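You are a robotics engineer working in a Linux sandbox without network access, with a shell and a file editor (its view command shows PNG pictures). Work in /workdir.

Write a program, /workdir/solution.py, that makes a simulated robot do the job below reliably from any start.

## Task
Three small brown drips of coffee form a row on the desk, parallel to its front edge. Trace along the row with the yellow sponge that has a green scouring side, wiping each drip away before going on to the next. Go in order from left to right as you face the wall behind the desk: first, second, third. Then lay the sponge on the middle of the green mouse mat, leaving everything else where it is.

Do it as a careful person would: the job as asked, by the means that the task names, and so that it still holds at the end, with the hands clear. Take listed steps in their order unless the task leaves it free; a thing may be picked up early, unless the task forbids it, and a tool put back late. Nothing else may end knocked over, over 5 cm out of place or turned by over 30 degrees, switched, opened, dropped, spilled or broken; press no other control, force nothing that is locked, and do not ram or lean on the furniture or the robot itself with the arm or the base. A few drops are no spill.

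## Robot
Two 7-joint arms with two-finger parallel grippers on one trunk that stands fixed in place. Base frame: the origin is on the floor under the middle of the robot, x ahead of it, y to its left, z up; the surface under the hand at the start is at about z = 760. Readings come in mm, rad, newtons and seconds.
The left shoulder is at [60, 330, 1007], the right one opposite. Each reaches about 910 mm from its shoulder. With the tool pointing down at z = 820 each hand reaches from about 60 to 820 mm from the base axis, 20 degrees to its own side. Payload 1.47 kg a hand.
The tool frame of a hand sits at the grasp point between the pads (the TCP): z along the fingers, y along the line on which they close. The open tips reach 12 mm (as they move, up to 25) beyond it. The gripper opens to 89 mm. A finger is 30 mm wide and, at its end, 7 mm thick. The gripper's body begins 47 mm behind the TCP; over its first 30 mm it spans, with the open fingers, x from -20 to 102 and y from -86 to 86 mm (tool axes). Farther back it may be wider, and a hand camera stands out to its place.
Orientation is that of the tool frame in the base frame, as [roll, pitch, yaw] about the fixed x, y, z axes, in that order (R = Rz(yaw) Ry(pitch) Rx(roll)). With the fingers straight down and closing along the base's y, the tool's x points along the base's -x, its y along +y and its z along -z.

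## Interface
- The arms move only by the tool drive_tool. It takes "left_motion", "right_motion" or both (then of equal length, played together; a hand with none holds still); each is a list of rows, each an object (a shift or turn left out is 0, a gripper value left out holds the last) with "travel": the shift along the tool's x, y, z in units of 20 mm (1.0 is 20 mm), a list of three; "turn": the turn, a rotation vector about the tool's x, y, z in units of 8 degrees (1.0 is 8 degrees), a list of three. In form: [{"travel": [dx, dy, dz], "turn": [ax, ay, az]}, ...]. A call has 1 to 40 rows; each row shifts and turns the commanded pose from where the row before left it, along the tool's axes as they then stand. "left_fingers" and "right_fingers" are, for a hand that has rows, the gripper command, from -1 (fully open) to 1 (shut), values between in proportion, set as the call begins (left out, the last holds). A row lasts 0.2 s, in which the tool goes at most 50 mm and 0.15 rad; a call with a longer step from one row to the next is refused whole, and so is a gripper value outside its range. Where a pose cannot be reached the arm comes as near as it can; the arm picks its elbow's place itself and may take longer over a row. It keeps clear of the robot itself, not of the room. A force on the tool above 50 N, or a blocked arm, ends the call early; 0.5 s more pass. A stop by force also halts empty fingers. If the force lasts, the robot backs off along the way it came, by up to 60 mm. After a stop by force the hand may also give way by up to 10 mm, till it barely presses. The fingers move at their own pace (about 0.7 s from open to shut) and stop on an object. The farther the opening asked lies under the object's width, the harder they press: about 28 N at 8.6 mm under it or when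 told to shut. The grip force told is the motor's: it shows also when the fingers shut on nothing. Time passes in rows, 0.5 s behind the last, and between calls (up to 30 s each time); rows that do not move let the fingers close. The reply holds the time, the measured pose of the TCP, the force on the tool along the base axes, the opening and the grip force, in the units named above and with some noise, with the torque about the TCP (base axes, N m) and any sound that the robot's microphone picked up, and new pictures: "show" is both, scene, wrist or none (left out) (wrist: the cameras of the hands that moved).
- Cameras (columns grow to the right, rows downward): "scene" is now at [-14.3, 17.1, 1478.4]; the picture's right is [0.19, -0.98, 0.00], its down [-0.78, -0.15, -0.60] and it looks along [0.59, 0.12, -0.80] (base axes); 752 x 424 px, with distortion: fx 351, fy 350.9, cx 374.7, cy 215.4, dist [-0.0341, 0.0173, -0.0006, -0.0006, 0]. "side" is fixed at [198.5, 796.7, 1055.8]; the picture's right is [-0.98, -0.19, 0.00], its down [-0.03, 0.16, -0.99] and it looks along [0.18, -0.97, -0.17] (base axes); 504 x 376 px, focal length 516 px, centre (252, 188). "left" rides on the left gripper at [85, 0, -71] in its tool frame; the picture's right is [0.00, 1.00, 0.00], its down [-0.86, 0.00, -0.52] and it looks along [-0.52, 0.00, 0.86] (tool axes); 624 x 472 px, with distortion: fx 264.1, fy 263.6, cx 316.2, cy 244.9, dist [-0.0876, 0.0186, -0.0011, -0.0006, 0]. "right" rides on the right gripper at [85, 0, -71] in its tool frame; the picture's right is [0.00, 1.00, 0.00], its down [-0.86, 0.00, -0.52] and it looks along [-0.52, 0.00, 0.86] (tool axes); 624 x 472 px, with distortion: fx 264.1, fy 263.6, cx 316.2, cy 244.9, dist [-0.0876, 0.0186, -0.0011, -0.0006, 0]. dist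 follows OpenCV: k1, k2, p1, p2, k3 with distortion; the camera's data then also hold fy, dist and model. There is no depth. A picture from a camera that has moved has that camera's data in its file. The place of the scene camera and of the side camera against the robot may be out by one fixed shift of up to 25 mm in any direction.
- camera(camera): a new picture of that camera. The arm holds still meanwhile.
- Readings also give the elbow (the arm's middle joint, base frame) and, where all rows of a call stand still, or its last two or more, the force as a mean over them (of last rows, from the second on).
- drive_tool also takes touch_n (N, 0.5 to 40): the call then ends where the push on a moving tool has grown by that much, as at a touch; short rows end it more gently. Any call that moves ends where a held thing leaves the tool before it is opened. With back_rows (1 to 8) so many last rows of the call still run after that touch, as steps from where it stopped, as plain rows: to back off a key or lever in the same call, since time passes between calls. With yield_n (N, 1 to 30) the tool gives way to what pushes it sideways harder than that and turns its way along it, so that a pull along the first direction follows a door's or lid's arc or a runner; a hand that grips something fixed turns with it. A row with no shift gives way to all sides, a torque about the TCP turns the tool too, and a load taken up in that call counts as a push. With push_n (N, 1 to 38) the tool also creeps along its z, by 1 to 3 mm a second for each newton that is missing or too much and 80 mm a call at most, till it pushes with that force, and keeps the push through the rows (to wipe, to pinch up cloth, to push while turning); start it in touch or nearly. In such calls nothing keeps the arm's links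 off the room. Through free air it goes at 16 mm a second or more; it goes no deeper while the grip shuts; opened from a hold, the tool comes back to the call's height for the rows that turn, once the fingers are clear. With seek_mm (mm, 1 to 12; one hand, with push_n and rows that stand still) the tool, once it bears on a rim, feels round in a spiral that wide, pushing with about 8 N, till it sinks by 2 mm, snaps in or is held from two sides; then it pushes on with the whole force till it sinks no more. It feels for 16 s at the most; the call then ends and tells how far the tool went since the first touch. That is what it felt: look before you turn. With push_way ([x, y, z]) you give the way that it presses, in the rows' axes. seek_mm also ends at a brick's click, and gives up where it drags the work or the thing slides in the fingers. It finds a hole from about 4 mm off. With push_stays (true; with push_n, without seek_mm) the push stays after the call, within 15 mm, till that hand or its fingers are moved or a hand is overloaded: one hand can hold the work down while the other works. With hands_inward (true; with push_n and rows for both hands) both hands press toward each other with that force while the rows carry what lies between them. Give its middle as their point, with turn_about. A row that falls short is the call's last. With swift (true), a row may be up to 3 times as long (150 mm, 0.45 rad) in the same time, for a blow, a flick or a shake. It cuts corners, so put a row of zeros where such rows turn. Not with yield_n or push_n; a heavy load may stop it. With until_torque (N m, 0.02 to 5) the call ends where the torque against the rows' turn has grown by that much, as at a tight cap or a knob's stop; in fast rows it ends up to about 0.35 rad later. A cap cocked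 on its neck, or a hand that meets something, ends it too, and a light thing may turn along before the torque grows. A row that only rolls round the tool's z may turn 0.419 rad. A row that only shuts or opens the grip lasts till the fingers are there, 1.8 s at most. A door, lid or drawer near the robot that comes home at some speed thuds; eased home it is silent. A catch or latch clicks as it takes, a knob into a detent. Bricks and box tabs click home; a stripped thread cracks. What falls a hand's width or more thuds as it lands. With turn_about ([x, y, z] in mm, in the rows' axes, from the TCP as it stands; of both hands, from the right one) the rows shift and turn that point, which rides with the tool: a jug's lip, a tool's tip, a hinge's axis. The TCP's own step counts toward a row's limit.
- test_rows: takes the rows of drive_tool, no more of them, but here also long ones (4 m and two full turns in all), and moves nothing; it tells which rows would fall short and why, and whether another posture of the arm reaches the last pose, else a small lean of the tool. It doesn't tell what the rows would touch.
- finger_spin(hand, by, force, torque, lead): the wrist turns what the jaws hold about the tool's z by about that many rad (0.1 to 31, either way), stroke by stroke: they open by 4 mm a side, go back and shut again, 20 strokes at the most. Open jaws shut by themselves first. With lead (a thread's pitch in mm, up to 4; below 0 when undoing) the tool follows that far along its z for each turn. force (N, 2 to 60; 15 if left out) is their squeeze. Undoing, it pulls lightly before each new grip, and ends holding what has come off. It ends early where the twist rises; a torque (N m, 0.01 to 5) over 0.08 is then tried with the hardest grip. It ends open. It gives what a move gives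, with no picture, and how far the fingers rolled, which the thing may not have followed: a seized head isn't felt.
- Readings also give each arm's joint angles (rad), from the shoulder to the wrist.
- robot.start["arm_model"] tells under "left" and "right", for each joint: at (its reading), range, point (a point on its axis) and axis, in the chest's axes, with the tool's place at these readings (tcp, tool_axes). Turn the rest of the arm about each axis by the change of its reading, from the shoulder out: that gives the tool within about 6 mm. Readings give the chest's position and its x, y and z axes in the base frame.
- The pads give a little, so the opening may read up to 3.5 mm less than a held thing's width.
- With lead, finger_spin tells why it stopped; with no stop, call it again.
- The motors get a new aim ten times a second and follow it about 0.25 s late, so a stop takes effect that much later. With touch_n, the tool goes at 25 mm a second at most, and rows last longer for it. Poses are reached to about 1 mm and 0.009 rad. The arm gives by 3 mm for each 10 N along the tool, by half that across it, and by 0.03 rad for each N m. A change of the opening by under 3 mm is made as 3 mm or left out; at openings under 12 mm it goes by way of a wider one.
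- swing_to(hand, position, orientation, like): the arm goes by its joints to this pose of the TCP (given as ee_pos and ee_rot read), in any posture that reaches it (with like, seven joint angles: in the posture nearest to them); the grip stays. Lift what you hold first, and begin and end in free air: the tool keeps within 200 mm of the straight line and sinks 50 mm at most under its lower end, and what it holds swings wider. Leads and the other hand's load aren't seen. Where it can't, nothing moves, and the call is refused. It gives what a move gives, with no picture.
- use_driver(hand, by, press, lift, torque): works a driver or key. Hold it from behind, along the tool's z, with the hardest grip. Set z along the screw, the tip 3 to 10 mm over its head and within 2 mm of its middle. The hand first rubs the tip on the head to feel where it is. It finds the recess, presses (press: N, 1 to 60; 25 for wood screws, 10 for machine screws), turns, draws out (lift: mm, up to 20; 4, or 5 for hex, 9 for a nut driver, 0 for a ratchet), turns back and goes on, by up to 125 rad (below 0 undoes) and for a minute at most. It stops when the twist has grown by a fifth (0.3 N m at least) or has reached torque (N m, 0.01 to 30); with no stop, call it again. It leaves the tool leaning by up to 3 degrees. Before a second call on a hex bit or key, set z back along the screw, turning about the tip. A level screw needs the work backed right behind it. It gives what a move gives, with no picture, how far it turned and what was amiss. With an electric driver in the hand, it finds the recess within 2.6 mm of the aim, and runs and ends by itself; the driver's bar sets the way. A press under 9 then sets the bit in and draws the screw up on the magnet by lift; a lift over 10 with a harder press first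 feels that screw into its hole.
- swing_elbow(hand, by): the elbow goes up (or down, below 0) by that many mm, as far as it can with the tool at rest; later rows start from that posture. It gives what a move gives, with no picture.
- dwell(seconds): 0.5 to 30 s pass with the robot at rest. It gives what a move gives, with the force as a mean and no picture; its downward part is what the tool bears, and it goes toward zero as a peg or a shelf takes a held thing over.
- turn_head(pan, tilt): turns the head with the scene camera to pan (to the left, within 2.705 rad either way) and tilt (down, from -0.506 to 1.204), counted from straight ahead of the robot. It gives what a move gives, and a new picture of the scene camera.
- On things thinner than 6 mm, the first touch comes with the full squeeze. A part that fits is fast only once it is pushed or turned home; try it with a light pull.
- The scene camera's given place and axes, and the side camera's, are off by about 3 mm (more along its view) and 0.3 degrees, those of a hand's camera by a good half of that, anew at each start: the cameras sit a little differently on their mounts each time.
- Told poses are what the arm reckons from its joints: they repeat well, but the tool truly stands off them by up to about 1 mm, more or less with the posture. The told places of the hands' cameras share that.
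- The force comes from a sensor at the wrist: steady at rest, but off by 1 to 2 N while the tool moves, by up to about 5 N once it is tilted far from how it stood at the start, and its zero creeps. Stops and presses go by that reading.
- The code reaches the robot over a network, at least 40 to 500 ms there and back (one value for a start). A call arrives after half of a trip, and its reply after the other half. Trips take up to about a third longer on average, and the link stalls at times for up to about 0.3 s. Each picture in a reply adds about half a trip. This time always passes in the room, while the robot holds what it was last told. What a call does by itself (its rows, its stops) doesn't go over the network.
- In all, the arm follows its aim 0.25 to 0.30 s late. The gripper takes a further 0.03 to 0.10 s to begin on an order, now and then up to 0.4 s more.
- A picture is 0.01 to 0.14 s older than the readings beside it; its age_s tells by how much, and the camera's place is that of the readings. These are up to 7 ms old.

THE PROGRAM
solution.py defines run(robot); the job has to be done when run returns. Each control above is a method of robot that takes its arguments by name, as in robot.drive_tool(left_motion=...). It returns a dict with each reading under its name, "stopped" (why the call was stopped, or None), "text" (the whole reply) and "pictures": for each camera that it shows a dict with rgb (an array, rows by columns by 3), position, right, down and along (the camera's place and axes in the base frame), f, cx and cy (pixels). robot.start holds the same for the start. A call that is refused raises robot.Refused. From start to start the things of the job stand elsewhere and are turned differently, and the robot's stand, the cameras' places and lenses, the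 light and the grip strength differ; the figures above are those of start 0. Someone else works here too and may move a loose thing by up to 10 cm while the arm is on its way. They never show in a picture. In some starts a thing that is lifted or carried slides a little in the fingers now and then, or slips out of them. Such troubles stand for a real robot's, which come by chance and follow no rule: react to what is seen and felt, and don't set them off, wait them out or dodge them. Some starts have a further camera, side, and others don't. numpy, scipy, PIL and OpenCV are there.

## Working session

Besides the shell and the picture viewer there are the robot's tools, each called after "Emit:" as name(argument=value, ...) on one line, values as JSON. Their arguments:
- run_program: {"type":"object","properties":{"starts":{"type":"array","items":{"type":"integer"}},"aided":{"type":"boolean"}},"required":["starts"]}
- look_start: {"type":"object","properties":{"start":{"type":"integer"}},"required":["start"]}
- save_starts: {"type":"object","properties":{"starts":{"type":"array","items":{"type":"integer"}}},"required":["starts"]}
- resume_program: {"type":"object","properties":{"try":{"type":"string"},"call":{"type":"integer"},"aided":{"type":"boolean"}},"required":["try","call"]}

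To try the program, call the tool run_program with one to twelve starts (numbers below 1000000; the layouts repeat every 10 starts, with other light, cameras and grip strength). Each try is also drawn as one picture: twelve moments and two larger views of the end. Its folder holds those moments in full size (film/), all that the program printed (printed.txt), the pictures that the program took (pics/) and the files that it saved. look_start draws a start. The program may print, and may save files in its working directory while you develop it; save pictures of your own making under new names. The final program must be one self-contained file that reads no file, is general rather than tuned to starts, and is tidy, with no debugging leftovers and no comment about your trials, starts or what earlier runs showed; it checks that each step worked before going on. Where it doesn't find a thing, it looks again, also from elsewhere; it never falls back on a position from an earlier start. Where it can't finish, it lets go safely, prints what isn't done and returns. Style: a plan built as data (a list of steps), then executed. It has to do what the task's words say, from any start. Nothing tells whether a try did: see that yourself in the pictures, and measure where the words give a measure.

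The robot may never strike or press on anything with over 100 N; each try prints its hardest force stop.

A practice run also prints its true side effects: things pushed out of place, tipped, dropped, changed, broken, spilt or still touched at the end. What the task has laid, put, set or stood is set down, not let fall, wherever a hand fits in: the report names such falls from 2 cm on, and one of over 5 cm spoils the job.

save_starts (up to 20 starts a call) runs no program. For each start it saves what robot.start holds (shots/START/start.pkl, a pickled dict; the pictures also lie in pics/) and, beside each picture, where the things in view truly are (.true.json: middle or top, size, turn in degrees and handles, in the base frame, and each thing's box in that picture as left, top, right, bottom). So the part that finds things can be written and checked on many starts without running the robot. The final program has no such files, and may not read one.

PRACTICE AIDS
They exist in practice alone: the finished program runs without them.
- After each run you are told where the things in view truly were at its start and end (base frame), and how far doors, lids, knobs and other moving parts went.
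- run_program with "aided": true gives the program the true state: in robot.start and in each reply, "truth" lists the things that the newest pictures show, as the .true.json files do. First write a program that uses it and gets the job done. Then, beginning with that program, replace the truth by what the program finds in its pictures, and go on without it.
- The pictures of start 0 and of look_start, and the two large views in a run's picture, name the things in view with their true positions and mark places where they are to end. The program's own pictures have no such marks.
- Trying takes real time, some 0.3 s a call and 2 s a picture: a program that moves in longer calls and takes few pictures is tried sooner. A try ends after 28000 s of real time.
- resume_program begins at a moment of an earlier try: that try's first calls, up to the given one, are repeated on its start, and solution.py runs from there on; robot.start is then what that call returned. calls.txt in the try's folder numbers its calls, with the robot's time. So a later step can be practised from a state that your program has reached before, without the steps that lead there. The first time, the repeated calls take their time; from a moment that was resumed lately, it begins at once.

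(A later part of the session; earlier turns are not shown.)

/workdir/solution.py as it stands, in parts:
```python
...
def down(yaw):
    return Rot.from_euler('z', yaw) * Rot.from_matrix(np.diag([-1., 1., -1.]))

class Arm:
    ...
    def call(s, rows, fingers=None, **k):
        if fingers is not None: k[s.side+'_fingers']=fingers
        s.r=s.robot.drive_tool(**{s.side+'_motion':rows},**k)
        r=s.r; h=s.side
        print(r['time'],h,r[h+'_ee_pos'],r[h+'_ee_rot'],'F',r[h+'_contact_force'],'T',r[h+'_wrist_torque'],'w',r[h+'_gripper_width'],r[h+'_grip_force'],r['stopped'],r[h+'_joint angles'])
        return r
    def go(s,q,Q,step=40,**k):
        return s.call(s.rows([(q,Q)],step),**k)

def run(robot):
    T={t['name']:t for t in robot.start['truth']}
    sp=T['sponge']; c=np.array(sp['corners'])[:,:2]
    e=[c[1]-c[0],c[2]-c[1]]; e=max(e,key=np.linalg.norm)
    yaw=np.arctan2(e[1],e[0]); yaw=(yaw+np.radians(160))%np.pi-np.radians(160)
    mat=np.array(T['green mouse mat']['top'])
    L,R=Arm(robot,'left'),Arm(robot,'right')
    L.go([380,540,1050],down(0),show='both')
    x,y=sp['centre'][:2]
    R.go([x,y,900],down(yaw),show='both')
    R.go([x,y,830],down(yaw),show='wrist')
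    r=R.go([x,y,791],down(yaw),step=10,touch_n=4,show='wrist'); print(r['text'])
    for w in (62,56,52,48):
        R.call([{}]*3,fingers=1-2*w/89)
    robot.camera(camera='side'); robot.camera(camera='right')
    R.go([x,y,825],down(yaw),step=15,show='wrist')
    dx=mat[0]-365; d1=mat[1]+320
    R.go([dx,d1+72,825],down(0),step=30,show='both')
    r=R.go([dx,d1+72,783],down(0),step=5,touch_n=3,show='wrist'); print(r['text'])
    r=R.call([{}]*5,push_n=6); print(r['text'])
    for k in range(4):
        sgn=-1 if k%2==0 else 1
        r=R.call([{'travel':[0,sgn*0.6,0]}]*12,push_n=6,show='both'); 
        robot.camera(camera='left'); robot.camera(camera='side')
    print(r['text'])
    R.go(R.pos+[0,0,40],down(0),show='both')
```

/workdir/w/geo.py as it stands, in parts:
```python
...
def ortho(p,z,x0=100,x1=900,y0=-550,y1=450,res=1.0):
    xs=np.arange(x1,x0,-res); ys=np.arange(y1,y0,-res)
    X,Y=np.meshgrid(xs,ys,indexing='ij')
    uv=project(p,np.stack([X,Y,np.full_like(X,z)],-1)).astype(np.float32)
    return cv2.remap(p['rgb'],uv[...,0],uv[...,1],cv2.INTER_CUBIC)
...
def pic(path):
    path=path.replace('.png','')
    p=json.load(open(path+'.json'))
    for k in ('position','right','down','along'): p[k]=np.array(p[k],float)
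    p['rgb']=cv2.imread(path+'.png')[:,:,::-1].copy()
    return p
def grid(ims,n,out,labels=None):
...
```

View /workdir/w/o.png

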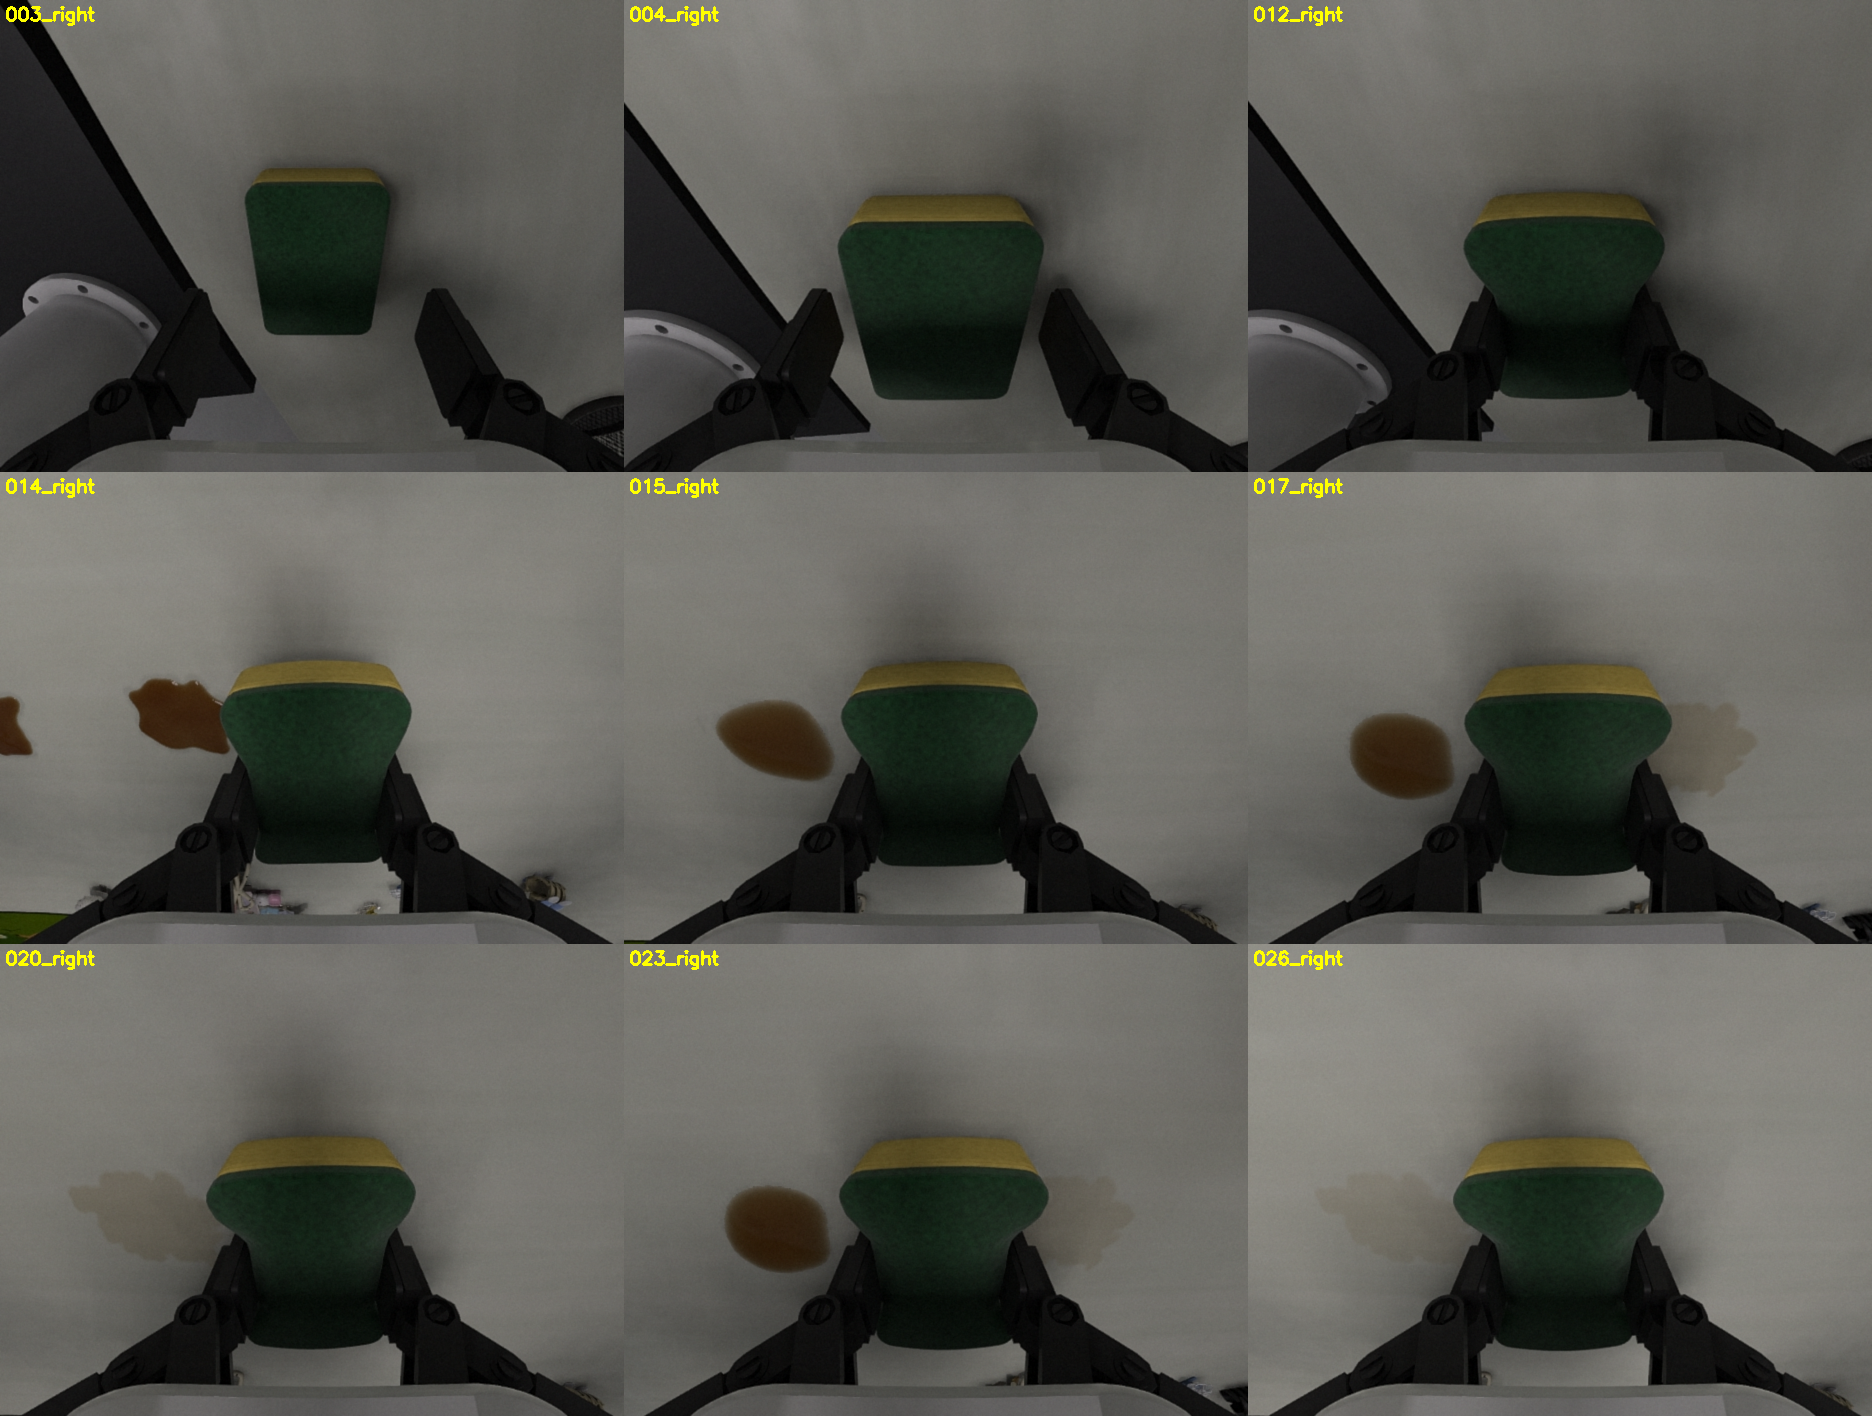

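View /workdir/w/o2.png

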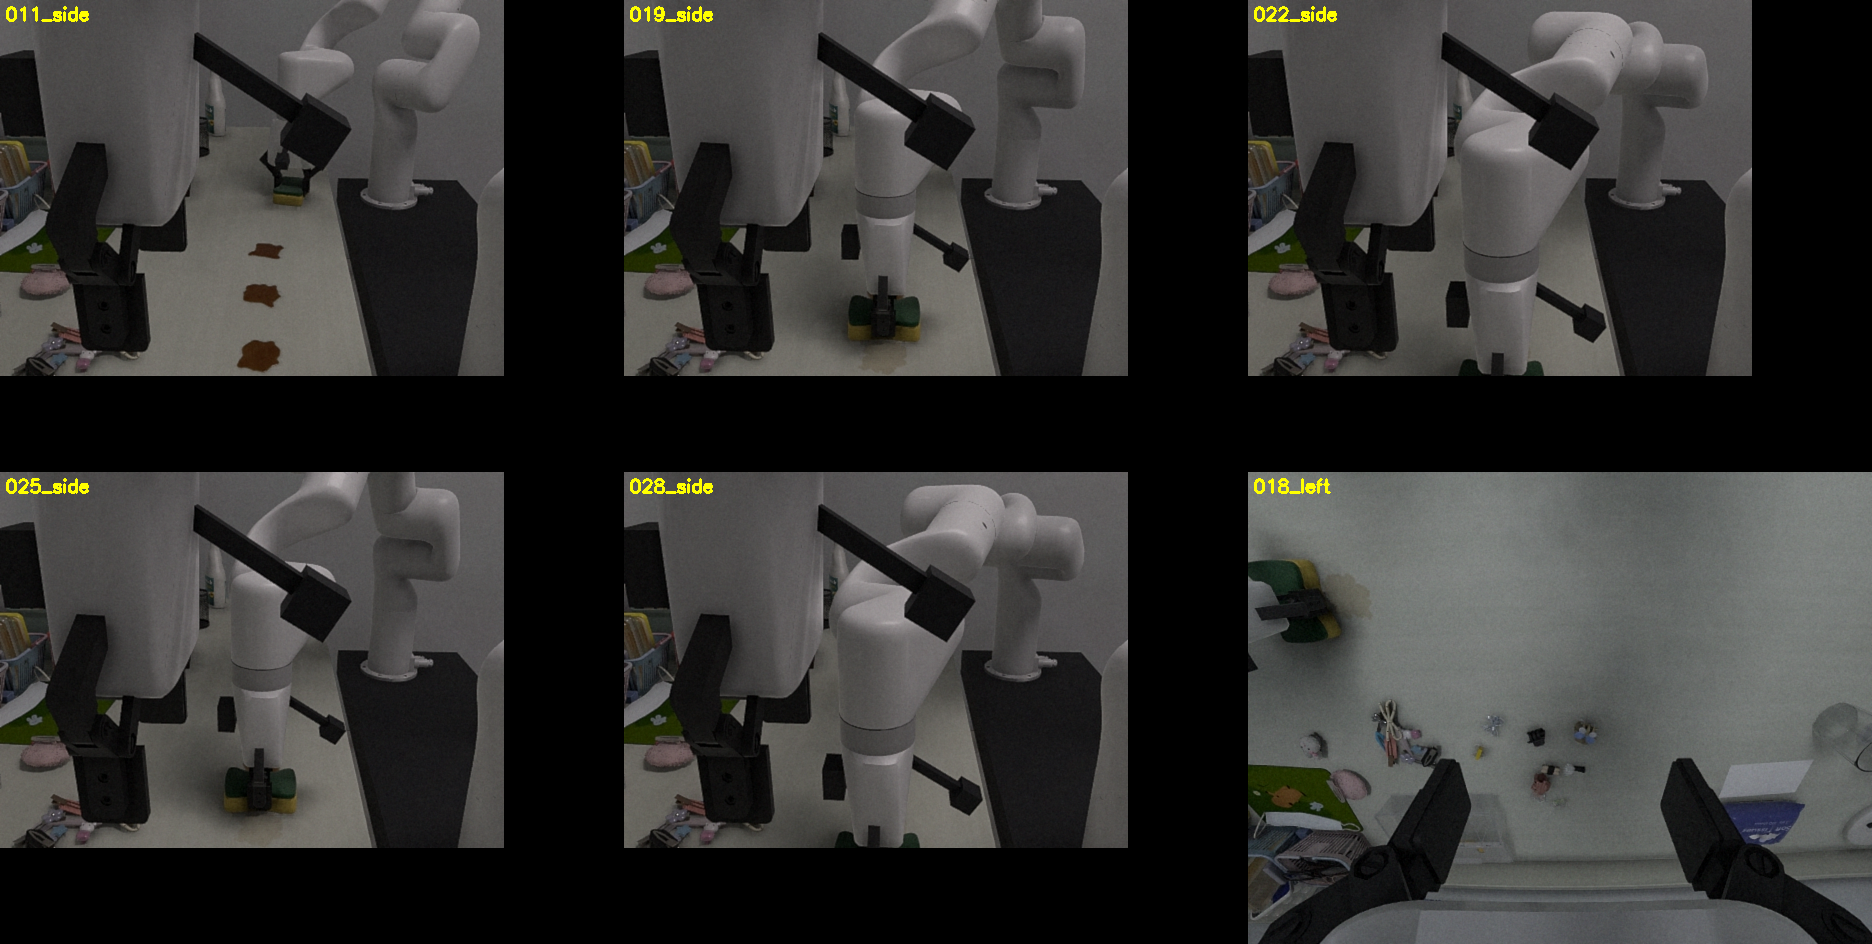

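```bash
cd /workdir/w; cat > stain.py <<'E'
from geo import *
import sys
def tint(im):
    f=cv2.GaussianBlur(im.astype(np.float32),(0,0),2)+1
    return np.log(f[...,0]/f[...,2])
def show(d,names,box,out,n=3,res=0.5,gain=0.3):
    ims=[]
    for k in names:
        p=pic(d+k); o=ortho(p,760,*box,res); t=tint(o); t-=np.median(t[o.sum(2)>150])
        v=cv2.applyColorMap(np.clip((t+0.05)/gain*255,0,255).astype(np.uint8),cv2.COLORMAP_JET)[:,:,::-1]
        ims.append(np.vstack([o,v]))
    grid(ims,n,out,names)
if __name__=='__main__':
    show('../runs/003_start3/pics/',['014_right','015_right','017_right','020_right','023_right','026_right'],(270,390,60,360),'o.png')
E
python3 stain.py
```

```text
(no output)
```

View /workdir/w/o.png

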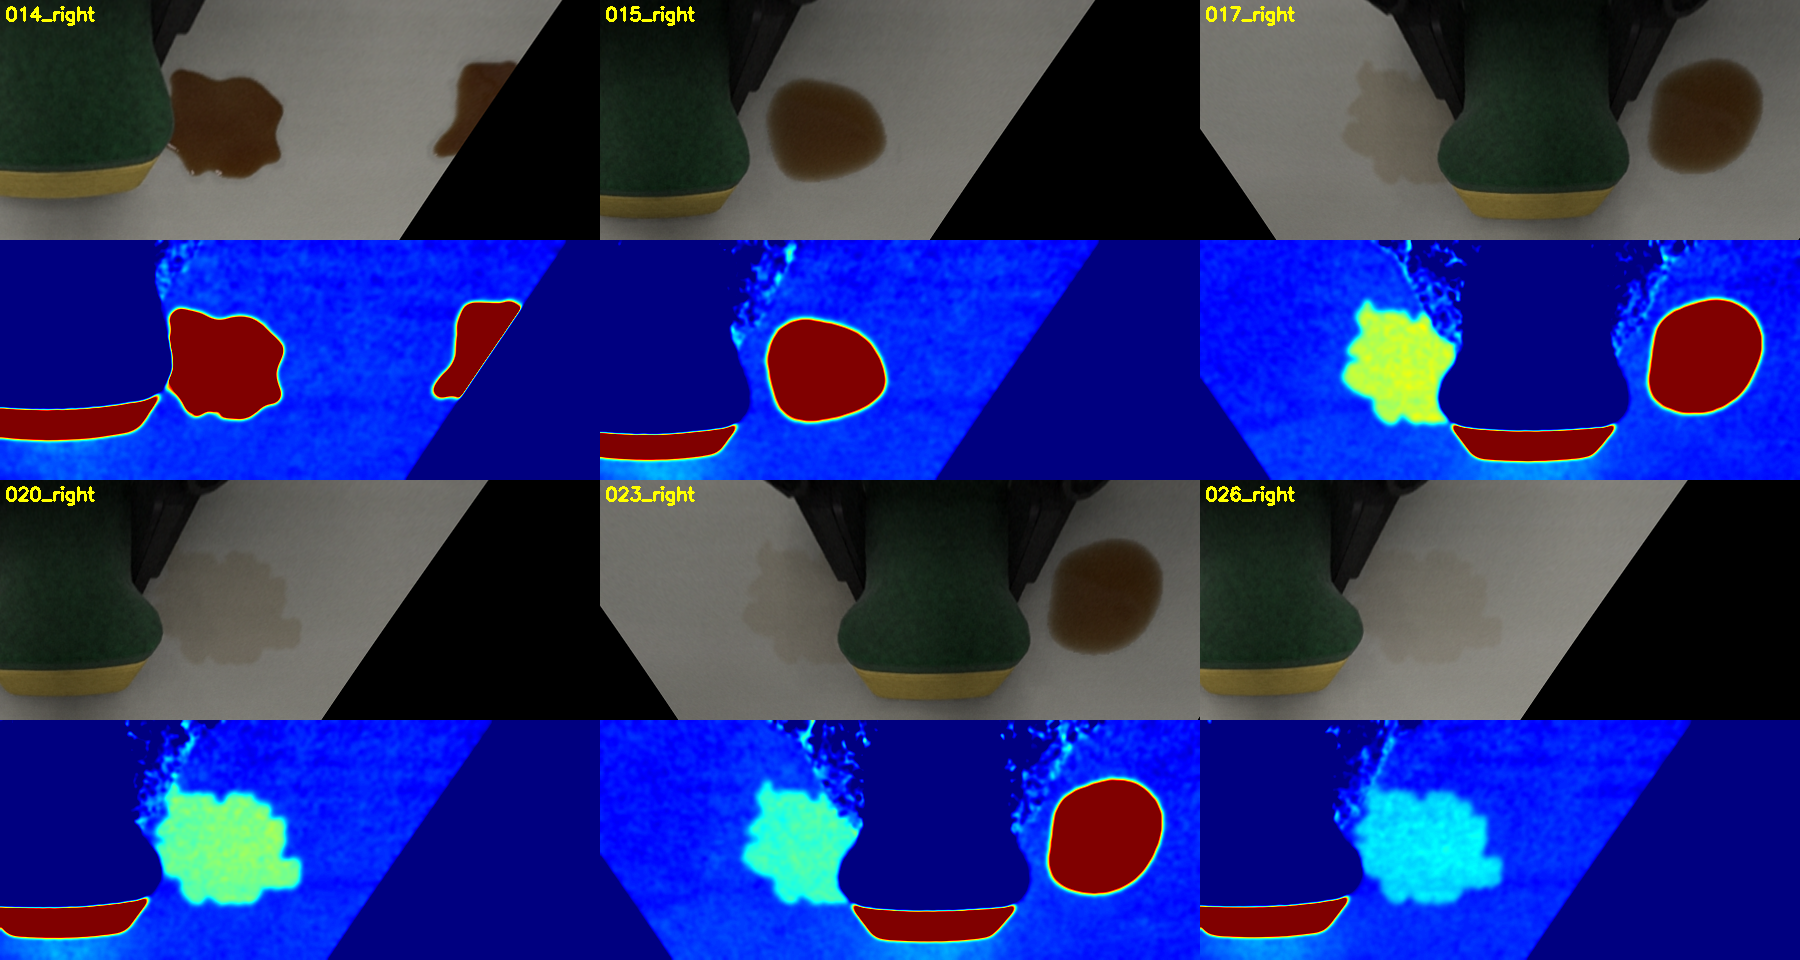

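```bash
cd /workdir; cp solution.py w/probe1.py; python3 - <<'E'
s=open('w/probe1.py').read()
s=s[:s.index('def run(')]
open('w/probelib.py','w').write(s)
open('solution.py','w').write(s+'''
def run(robot):
    R=Arm(robot,'right')
    for k in range(6):
        r=robot.dwell(seconds=4); r=robot.camera(camera='right'); print(r['time'])
    R.r=r
    R.go(R.pos+[0,0,40],down(0),show='both')
    R.go(R.pos+[60,0,60],down(0),show='both')
    R.go([430,-60,900],down(0),show='both')
''')
E
```

```text
(no output)
```

Emit:
resume_program(try="003_start3", call=15)

```text
start 3: the program crashed; ended at 38 s after 2 calls; force stops 0; side effects: sponge is still touched; picture: runs/004_start3/film.png
truly, at the start (base frame, mm): sponge middle [282.0, -280.0, 776.0]; green mouse mat top [695.0, -60.0, 762.0], turned -90.0 degrees; silver bow hair clip middle [521.0, 233.0, 767.0], turned -33.0 degrees; cream spotted bow hair clip middle [513.0, 258.0, 772.0], turned -2.0 degrees; cream spotted bow hair clip jaw middle [510.0, 253.0, 767.0], turned to -0.0 degrees (shut 0.0, open 24.0); silver bow hair clip jaw middle [518.0, 234.0, 761.0], turned to -0.0 degrees (shut 0.0, open 24.0); white plush rabbit middle [565.0, 88.0, 777.0]; pink bear hair clip middle [541.0, 282.0, 768.0], turned -89.0 degrees; pink flat hair clip jaw middle [582.0, 231.0, 772.0], turned to -0.0 degrees (shut 0.0, open 26.0); pink flat hair clip middle [575.0, 232.0, 766.0], turned 171.0 degrees; white plush rabbit hair clip middle [566.0, 87.0, 765.0], turned -22.0 degrees; long pale pink hair clip middle [562.0, 262.0, 766.0], turned 1.0 degrees; blue flat hair clip middle [573.0, 221.0, 761.0], turned -167.0 degrees; blue flat hair clip jaw middle [581.0, 223.0, 765.0], turned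 to -0.0 degrees (shut 0.0, open 26.0); long pale pink hair clip jaw middle [561.0, 262.0, 761.0], turned to -0.0 degrees (shut 0.0, open 24.0); lilac flower hair clip middle [591.0, 261.0, 773.0], turned 12.0 degrees
truly, at the end (base frame, mm): sponge middle [329.0, 193.0, 776.0]; green mouse mat top [695.0, -60.0, 762.0], turned -90.0 degrees; cream spotted bow hair clip jaw middle [510.0, 253.0, 767.0], turned to -0.0 degrees (shut 0.0, open 24.0); silver bow hair clip middle [521.0, 233.0, 767.0], turned -33.0 degrees; silver bow hair clip jaw middle [518.0, 234.0, 761.0], turned to -0.0 degrees (shut 0.0, open 24.0); cream spotted bow hair clip middle [513.0, 258.0, 772.0], turned -2.0 degrees; pink bear hair clip middle [541.0, 282.0, 768.0], turned -89.0 degrees; long pale pink hair clip middle [562.0, 262.0, 766.0], turned 1.0 degrees; long pale pink hair clip jaw middle [561.0, 262.0, 761.0], turned to -0.0 degrees (shut 0.0, open 24.0); blue flat hair clip middle [573.0, 221.0, 761.0], turned -167.0 degrees; pink flat hair clip middle [575.0, 232.0, 766.0], turned 171.0 degrees; blue flat hair clip jaw middle [581.0, 223.0, 765.0], turned to -0.0 degrees (shut 0.0, open 26.0); pink flat hair clip jaw middle [582.0, 231.0, 772.0], turned to -0.0 degrees (shut 0.0, open 26.0); white plush rabbit hair clip middle [566.0, 87.0, 765.0], turned -22.0 degrees; white plush rabbit middle [565.0, 88.0, 777.0]; blue star hair clip jaw middle [576.0, 289.0, 761.0], turned to -0.0 degrees (shut 0.0, open 24.0)
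truly, parts that move: cream spotted bow hair clip jaw turns from 0 (shut) to 24 (open) degrees: -0 at the start, -0 to -0 on the way, -0 at the end; silver bow hair clip jaw turns from 0 (shut) to 24 (open) degrees: -0 at the start, -0 to -0 on the way, -0 at the end; pink flat hair clip jaw turns from 0 (shut) to 26 (open) degrees: -0 at the start, -0 to -0 on the way, -0 at the end; blue flat hair clip jaw turns from 0 (shut) to 26 (open) degrees: -0 at the start, -0 to -0 on the way, -0 at the end; long pale pink hair clip jaw turns from 0 (shut) to 24 (open) degrees: -0 at the start, -0 to -0 on the way, -0 at the end; blue butterfly claw hair clip jaw turns from 0 (shut) to 52 (open) degrees: -0 at the start, -0 to -0 on the way, -0 at the end; black claw hair clip jaw turns from 0 (shut) to 52 (open) degrees: -0 at the start, -0 to -0 on the way, -0 at the end; yellow bow hair clip jaw turns from 0 (shut) to 24 (open) degrees: -0 at the start, -0 to -0 on the way, -0 at the end
Traceback (most recent call last):
  File "solution.py", line 37, in run
    r=robot.dwell(seconds=4); r=robot.camera(camera='right'); print(r['time'])
                                                                    ~^^^^^^^^
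KeyError: 'time'
```

```bash
cd /workdir; sed -i "s/r=robot.dwell(seconds=4); r=robot.camera(camera='right'); print(r\['time'\])/r=robot.dwell(seconds=4); c=robot.camera(camera='right'); print(r['time'], list(c), c['text'])/" solution.py
```

```text
(no output)
```

Emit:
resume_program(try="003_start3", call=15)

```text
start 3: the program ran to its end; ended at 68 s after 15 calls; force stops 0; side effects: sponge is still touched; picture: runs/005_start3/film.png
truly, at the start (base frame, mm): sponge middle [282.0, -280.0, 776.0]; green mouse mat top [695.0, -60.0, 762.0], turned -90.0 degrees; silver bow hair clip middle [521.0, 233.0, 767.0], turned -33.0 degrees; cream spotted bow hair clip middle [513.0, 258.0, 772.0], turned -2.0 degrees; cream spotted bow hair clip jaw middle [510.0, 253.0, 767.0], turned to -0.0 degrees (shut 0.0, open 24.0); silver bow hair clip jaw middle [518.0, 234.0, 761.0], turned to -0.0 degrees (shut 0.0, open 24.0); white plush rabbit middle [565.0, 88.0, 777.0]; pink bear hair clip middle [541.0, 282.0, 768.0], turned -89.0 degrees; pink flat hair clip jaw middle [582.0, 231.0, 772.0], turned to -0.0 degrees (shut 0.0, open 26.0); pink flat hair clip middle [575.0, 232.0, 766.0], turned 171.0 degrees; white plush rabbit hair clip middle [566.0, 87.0, 765.0], turned -22.0 degrees; long pale pink hair clip middle [562.0, 262.0, 766.0], turned 1.0 degrees; blue flat hair clip middle [573.0, 221.0, 761.0], turned -167.0 degrees; blue flat hair clip jaw middle [581.0, 223.0, 765.0], turned to -0.0 degrees (shut 0.0, open 26.0); long pale pink hair clip jaw middle [561.0, 262.0, 761.0], turned to -0.0 degrees (shut 0.0, open 24.0); lilac flower hair clip middle [591.0, 261.0, 773.0], turned 12.0 degrees
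truly, at the end (base frame, mm): sponge middle [429.0, -60.0, 878.0]; green mouse mat top [695.0, -60.0, 762.0], turned -90.0 degrees; white plush rabbit middle [565.0, 88.0, 777.0]; white plush rabbit hair clip middle [566.0, 87.0, 765.0], turned -22.0 degrees; white plush rabbit hair clip jaw middle [566.0, 87.0, 761.0], turned to -0.0 degrees (shut 0.0, open 24.0); pink plush hair clip jaw middle [656.0, 103.0, 794.0], turned to -0.0 degrees (shut 0.0, open 24.0); cotton bud tub lid middle [658.0, -250.0, 845.0], turned -155.0 degrees; pink plush hair clip middle [661.0, 103.0, 790.0], turned 2.0 degrees; blue gift box lid middle [560.0, -328.0, 804.0], turned -82.0 degrees; blue butterfly claw hair clip jaw middle [536.0, 572.0, 781.0], turned to -0.0 degrees (shut 0.0, open 52.0); cotton bud tub middle [658.0, -250.0, 804.0], turned -155.0 degrees; pink plush middle [664.0, 113.0, 773.0]; brown gift box middle [560.0, -328.0, 785.0], turned -82.0 degrees; blue butterfly claw hair clip middle [536.0, 572.0, 767.0], turned -115.0 degrees; green mouse mat middle [726.0, -55.0, 761.0], turned -92.0 degrees; black claw hair clip jaw middle [548.0, 494.0, 774.0], turned to -0.0 degrees (shut 0.0, open 52.0)
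truly, parts that move: cream spotted bow hair clip jaw turns from 0 (shut) to 24 (open) degrees: -0 at the start, -0 to -0 on the way, -0 at the end; silver bow hair clip jaw turns from 0 (shut) to 24 (open) degrees: -0 at the start, -0 to -0 on the way, -0 at the end; pink flat hair clip jaw turns from 0 (shut) to 26 (open) degrees: -0 at the start, -0 to -0 on the way, -0 at the end; blue flat hair clip jaw turns from 0 (shut) to 26 (open) degrees: -0 at the start, -0 to -0 on the way, -0 at the end; long pale pink hair clip jaw turns from 0 (shut) to 24 (open) degrees: -0 at the start, -0 to -0 on the way, -0 at the end; blue star hair clip jaw turns from 0 (shut) to 24 (open) degrees: -0 at the start, -0 to -0 on the way, -0 at the end; lilac flower hair clip jaw turns from 0 (shut) to 24 (open) degrees: -0 at the start, -0 to -0 on the way, -0 at the end; white plush rabbit hair clip jaw turns from 0 (shut) to 24 (open) degrees: -0 at the start, -0 to -0 on the way, -0 at the end
37.7 ['stopped', 'text', 'taken', 'pictures'] taken
42.7 ['stopped', 'text', 'taken', 'pictures'] taken
47.8 ['stopped', 'text', 'taken', 'pictures'] taken
52.8 ['stopped', 'text', 'taken', 'pictures'] taken
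57.8 ['stopped', 'text', 'taken', 'pictures'] taken
62.9 ['stopped', 'text', 'taken', 'pictures'] taken
64.3 right [330.2, 188.1, 826.9] [-3.131, -0.002, 3.136] F [-0.1, 0.2, 0.5] T [-0.01, 0.0, -0.01] w 50.0 6.1 None [1.119, 0.543, -0.031, 1.712, 0.017, 0.895, -2.058]
65.9 right [390.8, 188.4, 886.2] [-3.136, -0.002, -3.138] F [0.0, 0.3, -0.1] T [-0.03, 0.0, 0.0] w 50.0 6.1 None [1.028, 0.567, -0.031, 1.494, 0.017, 1.086, -2.152]
68.2 right [429.7, -60.3, 898.4] [3.135, 0.0, -3.136] F [-0.2, 0.4, 0.2] T [-0.06, -0.01, 0.01] w 50.0 5.9 None [0.744, 0.042, -0.115, 2.203, 0.012, 0.894, -2.527]
```

```bash
cd /workdir/w; ls ../runs/005_start3/pics; python3 -c "
from stain import *
d='../runs/005_start3/pics/'
n=sorted(os.path.basename(f)[:-4] for f in glob.glob(d+'*_right.png'))[-9:-1]
show(d,n,(270,390,60,360),'o.png')
"
```

```text
021_right.json
021_right.png
021_scene.json
021_scene.png
023_right.json
023_right.png
026_right.json
026_right.png
029_right.json
029_right.png
032_right.json
032_right.png
035_right.json
035_right.png
038_right.json
038_right.png
040_right.json
040_right.png
040_scene.json
040_scene.png
041_right.json
041_right.png
041_scene.json
041_scene.png
042_right.json
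042_right.png
042_scene.json
042_scene.png
```

View /workdir/w/o.png

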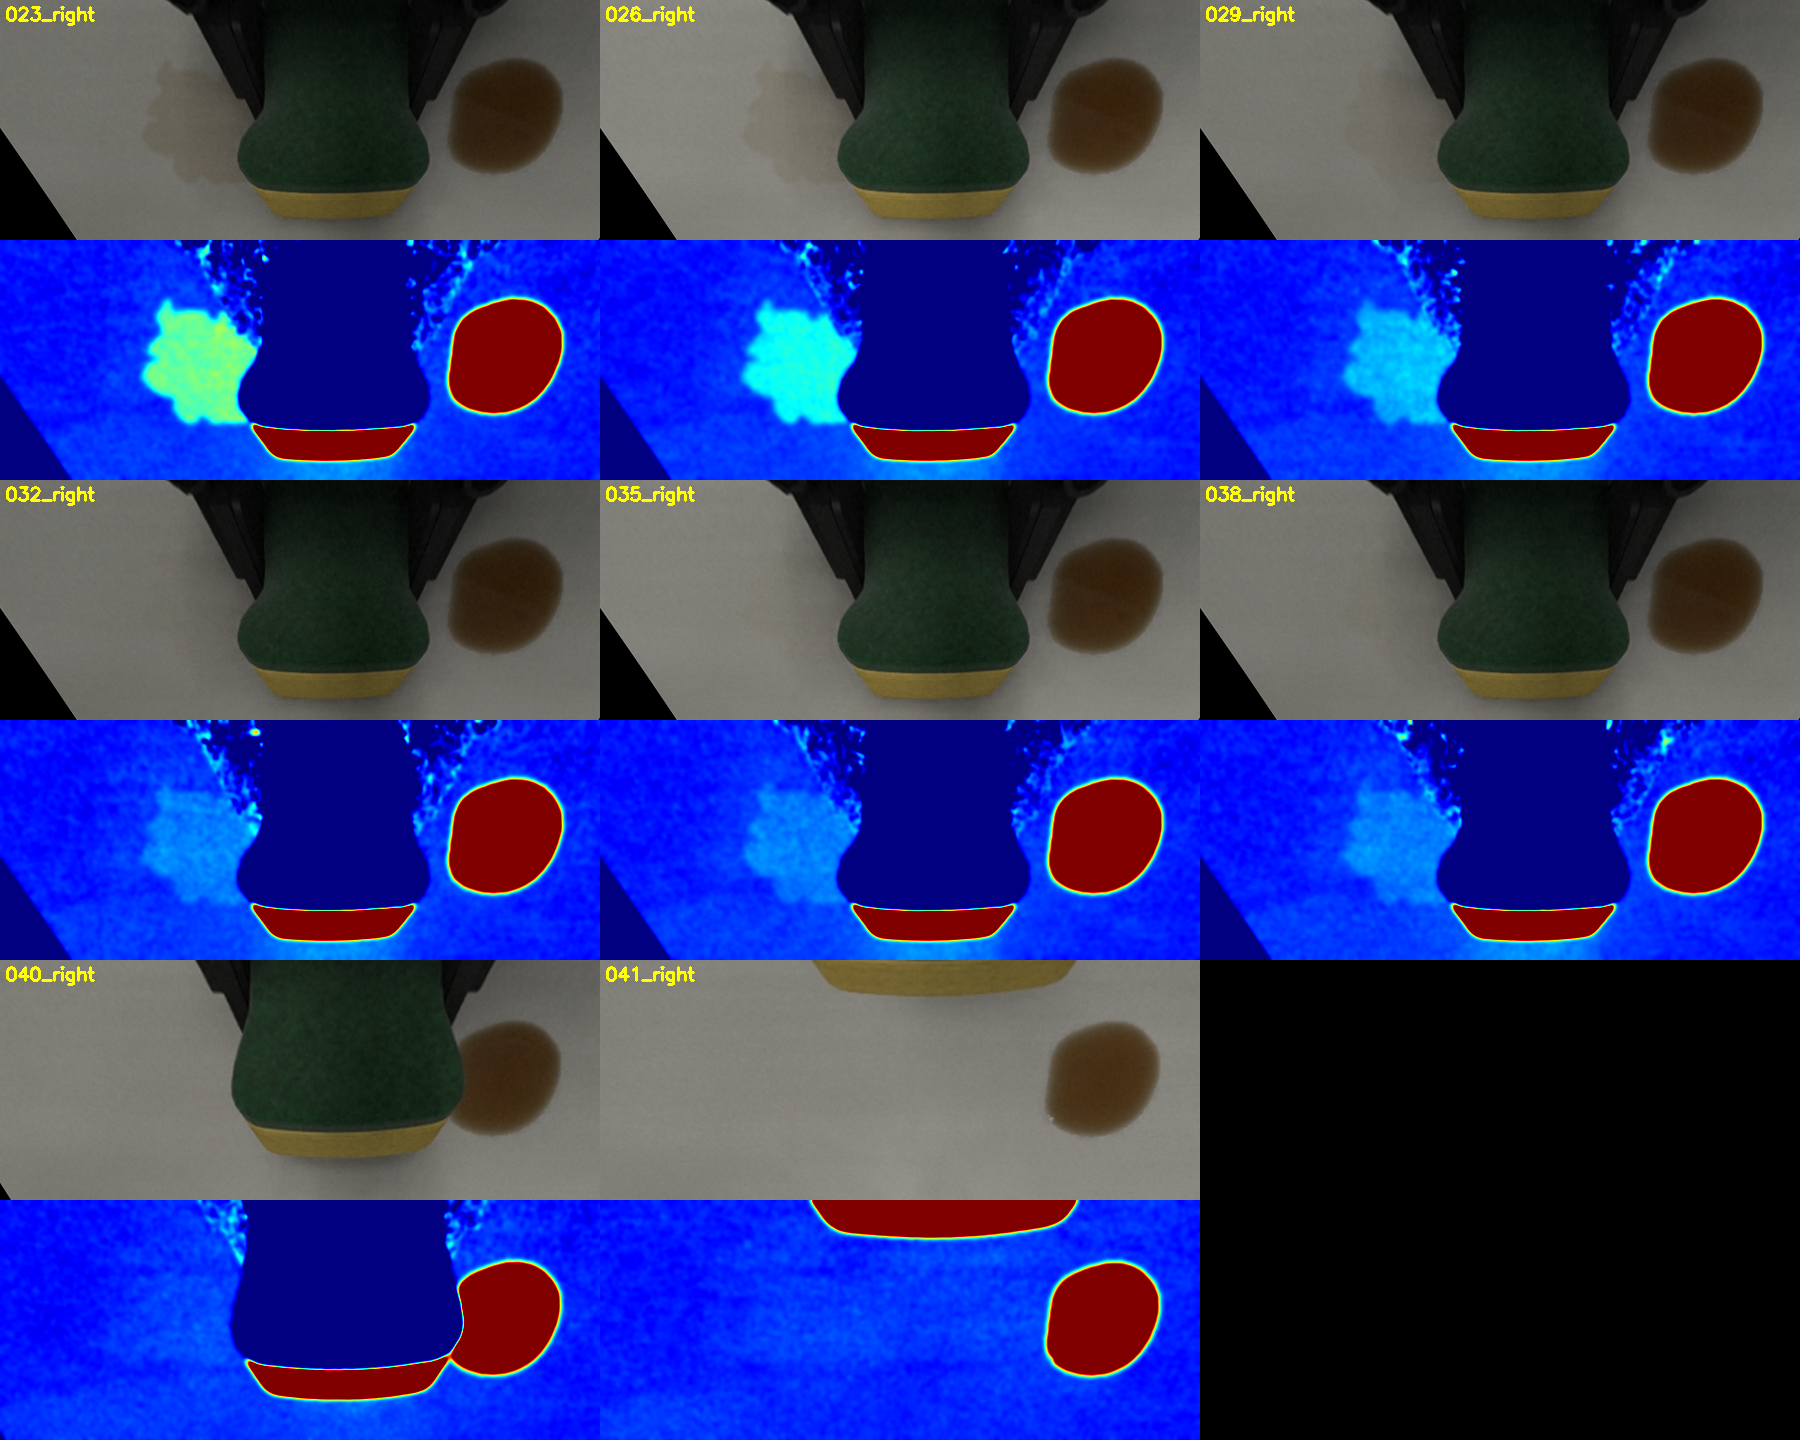

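```bash
cd /workdir; cat w/probelib.py > solution.py; cat >> solution.py <<'E'
def run(robot):
    R=Arm(robot,'right')
    Q=R.rot; x,y,_=R.pos
    R.go([x,y,795],Q,step=5)
    for w in (50,44,38):
        R.call([{}]*3,fingers=1-2*w/89,show='wrist')
    R.go([x,y,815],Q,step=10,show='wrist'); robot.camera(camera='side')
    R.go([415,-200,815],down(0),step=30,show='wrist')
    R.go([415,350,815],down(0),step=30,show='wrist')
    R.go([329,350,815],down(0),step=30,show='wrist')
    R.go([329,350,783],down(0),step=3,touch_n=2,show='wrist')
    R.call([{}]*6,push_n=6,show='wrist')
    R.call([{'travel':[0,-0.515,0]}]*10,push_n=6,show='wrist')
    R.go(R.pos+[0,0,30],down(0),step=10,show='wrist')
    R.go([420,230,840],down(0),step=20,show='wrist')
    R.go([329,230,815],down(0),step=20)
    R.go([329,230,783],down(0),step=3,touch_n=2,show='wrist')
    R.call([{}]*6,push_n=3,show='wrist')
    for k in range(3):
        R.call([{'travel':[0,-0.25,0]}]*2,push_n=3,show='wrist')
    R.call([{'travel':[0,-0.6,0]}]*10,push_n=3,show='wrist')
    R.call([{'travel':[0,0.6,0]}]*9,push_n=3,show='wrist')
    for k in range(4):
        R.call([{'travel':[0,-0.6*(-1)**k,0]}]*8,push_n=10,show='wrist')
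    robot.camera(camera='side')
    R.go(R.pos+[0,0,25],down(0),step=10,show='wrist')
    R.go([415,-60,815],down(0),step=30,show='wrist')
    R.go([560,-60,820],down(0),step=30,show='wrist')
    R.go([640,-60,820],down(0),step=30,show='wrist')
    R.go([703,-58,820],down(0),step=30,show='wrist')
    R.go([703,-58,783],down(0),step=3,touch_n=2,show='wrist')
    R.call([{}]*3,fingers=1-2*62/89,show='wrist')
    R.call([{}]*3,fingers=-1,show='wrist')
    R.go([703,-58,900],down(0),step=20,show='wrist')
    R.go([660,-58,1020],down(0),step=30,show='both')
E
```

```text
(no output)
```

Emit:
resume_program(try="003_start3", call=4)

```text
start 3: the program ran to its end; ended at 83 s after 37 calls; force stops 0; side effects: none; picture: runs/006_start3/film.png
truly, at the start (base frame, mm): sponge middle [282.0, -280.0, 776.0]; green mouse mat top [695.0, -60.0, 762.0], turned -90.0 degrees; silver bow hair clip middle [521.0, 233.0, 767.0], turned -33.0 degrees; cream spotted bow hair clip middle [513.0, 258.0, 772.0], turned -2.0 degrees; cream spotted bow hair clip jaw middle [510.0, 253.0, 767.0], turned to -0.0 degrees (shut 0.0, open 24.0); silver bow hair clip jaw middle [518.0, 234.0, 761.0], turned to -0.0 degrees (shut 0.0, open 24.0); white plush rabbit middle [565.0, 88.0, 777.0]; pink bear hair clip middle [541.0, 282.0, 768.0], turned -89.0 degrees; pink flat hair clip jaw middle [582.0, 231.0, 772.0], turned to -0.0 degrees (shut 0.0, open 26.0); pink flat hair clip middle [575.0, 232.0, 766.0], turned 171.0 degrees; white plush rabbit hair clip middle [566.0, 87.0, 765.0], turned -22.0 degrees; long pale pink hair clip middle [562.0, 262.0, 766.0], turned 1.0 degrees; blue flat hair clip middle [573.0, 221.0, 761.0], turned -167.0 degrees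; blue flat hair clip jaw middle [581.0, 223.0, 765.0], turned to -0.0 degrees (shut 0.0, open 26.0); long pale pink hair clip jaw middle [561.0, 262.0, 761.0], turned to -0.0 degrees (shut 0.0, open 24.0); lilac flower hair clip middle [591.0, 261.0, 773.0], turned 12.0 degrees
truly, at the end (base frame, mm): sponge middle [702.0, -58.0, 778.0]; green mouse mat top [695.0, -60.0, 762.0], turned -90.0 degrees; cotton bud tub lid middle [658.0, -250.0, 845.0], turned -155.0 degrees; red sweet tin lid middle [758.0, -240.0, 849.0], turned -145.0 degrees; green mouse mat middle [726.0, -55.0, 761.0], turned -92.0 degrees; clear phone case middle [865.0, -115.0, 840.0], turned 0.0 degrees; pink plush hair clip jaw middle [656.0, 103.0, 794.0], turned to -0.0 degrees (shut 0.0, open 24.0); pink basket right handle middle [874.0, -67.0, 842.0], turned to -0.0 degrees (shut 0.0, open 100.0); black glasses middle [870.0, -15.0, 844.0], turned -89.0 degrees; yellowed phone case middle [864.0, -126.0, 837.0], turned 0.0 degrees; pink plush hair clip middle [661.0, 103.0, 790.0], turned 2.0 degrees; blue basket left handle middle [871.0, -113.0, 842.0], turned to -0.0 degrees (shut 0.0, open 100.0); dark sunglasses middle [852.0, -7.0, 820.0], turned -90.0 degrees; amber phone case middle [864.0, -137.0, 838.0], turned 0.0 degrees; black glasses left arm middle [874.0, -25.0, 833.0], turned to -0.0 degrees (shut 0.0, open 88.0); frosted phone case middle [864.0, -147.0, 840.0], turned 0.0 degrees
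truly, parts that move: cream spotted bow hair clip jaw turns from 0 (shut) to 24 (open) degrees: -0 at the start, -0 to -0 on the way, -0 at the end; silver bow hair clip jaw turns from 0 (shut) to 24 (open) degrees: -0 at the start, -0 to -0 on the way, -0 at the end; pink flat hair clip jaw turns from 0 (shut) to 26 (open) degrees: -0 at the start, -0 to -0 on the way, -0 at the end; blue flat hair clip jaw turns from 0 (shut) to 26 (open) degrees: -0 at the start, -0 to -0 on the way, -0 at the end; long pale pink hair clip jaw turns from 0 (shut) to 24 (open) degrees: -0 at the start, -0 to -0 on the way, -0 at the end; blue butterfly claw hair clip jaw turns from 0 (shut) to 52 (open) degrees: -0 at the start, -0 to -0 on the way, -0 at the end; black claw hair clip jaw turns from 0 (shut) to 52 (open) degrees: -0 at the start, -0 to -0 on the way, -0 at the end; yellow bow hair clip jaw turns from 0 (shut) to 24 (open) degrees: -0 at the start, -0 to -0 on the way, -0 at the end
 [1.154, 0.581, -0.072, 1.733, 0.054, 0.836, -2.086]
56.5 right [329.1, 97.6, 795.4] [3.129, 0.0, -3.138] F [-0.2, 4.6, 7.0] T [0.13, 0.01, 0.0] w 40.8 9.4 None [1.072, 0.365, -0.066, 2.108, 0.047, 0.66, -2.173]
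59.0 right [331.4, 187.4, 792.7] [-3.133, -0.002, 3.138] F [-0.2, -5.6, 9.5] T [-0.25, -0.03, 0.0] w 41.2 10.3 None [1.114, 0.599, -0.03, 1.731, 0.019, 0.82, -2.063]
61.4 right [329.6, 99.0, 792.2] [3.124, 0.003, -3.138] F [0.0, 6.2, 9.4] T [0.17, -0.01, 0.0] w 41.2 10.6 None [1.023, 0.374, -0.016, 2.108, 0.019, 0.644, -2.152]
63.9 right [331.3, 186.7, 791.7] [-3.133, -0.002, 3.138] F [-0.1, -6.2, 10.3] T [-0.27, -0.03, 0.0] w 41.2 10.3 None [1.077, 0.599, 0.014, 1.735, -0.014, 0.817, -2.04]
65.8 right [329.8, 188.1, 811.7] [3.135, -0.003, -3.138] F [0.0, 0.3, -0.2] T [-0.05, 0.01, 0.0] w 40.0 7.7 None [1.066, 0.559, 0.026, 1.74, -0.01, 0.841, -2.049]
68.6 right [414.5, -59.8, 815.2] [-3.141, 0.0, -3.138] F [-0.4, 0.2, 0.1] T [-0.01, -0.03, 0.0] w 40.0 6.7 None [0.695, 0.168, -0.044, 2.323, 0.012, 0.653, -2.503]
70.4 right [559.6, -60.1, 820.5] [-3.14, 0.004, 3.138] F [-0.2, 0.3, 0.0] T [-0.03, -0.01, 0.01] w 40.0 8.2 None [0.595, 0.499, -0.112, 1.81, 0.068, 0.834, -2.686]
71.8 right [640.7, -60.7, 820.7] [3.135, -0.004, 3.138] F [-0.2, 0.2, 0.3] T [-0.03, -0.02, 0.02] w 40.0 7.2 None [0.522, 0.737, -0.124, 1.417, 0.106, 0.995, -2.765]
73.3 right [703.0, -57.4, 820.3] [-3.14, 0.0, -3.136] F [0.1, 0.0, 0.3] T [0.0, 0.02, -0.01] w 40.0 7.2 None [0.454, 1.007, -0.105, 0.939, 0.093, 1.201, -2.784]
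75.6 right [702.9, -57.5, 805.9] [-3.138, 0.0, -3.136] F [-0.3, 0.0, 1.5] T [-0.03, 0.0, -0.01] w 40.0 7.8 stopped in row 7 (right hand): the force on the tool changed by as much as was asked; the commanded pose now lies on the row's line, as far along as the tool got [0.452, 1.021, -0.101, 0.955, 0.091, 1.169, -2.782]
77.2 right [702.8, -57.6, 805.9] [-3.138, 0.0, -3.136] F [0.2, 0.2, 0.3] T [-0.02, 0.06, 0.0] w 62.4 0.3 None [0.454, 1.021, -0.101, 0.956, 0.091, 1.169, -2.782]
79.0 right [702.8, -57.6, 806.0] [-3.138, 0.0, -3.136] F [0.0, 0.2, 0.3] T [-0.03, 0.01, 0.0] w 88.8 0.0 None [0.454, 1.021, -0.101, 0.956, 0.091, 1.169, -2.782]
80.9 right [702.4, -58.4, 899.4] [-3.14, 0.004, 3.138] F [-0.2, 0.1, -0.2] T [-0.01, -0.02, 0.0] w 88.8 0.1 None [0.438, 0.962, -0.087, 0.792, 0.07, 1.388, -2.763]
82.7 right [659.9, -58.4, 1019.9] [-3.14, -0.004, 3.14] F [0.1, 0.2, -0.2] T [-0.02, 0.03, 0.02] w 88.8 0.2 None [0.454, 0.78, -0.066, 0.757, 0.047, 1.607, -2.731]
```

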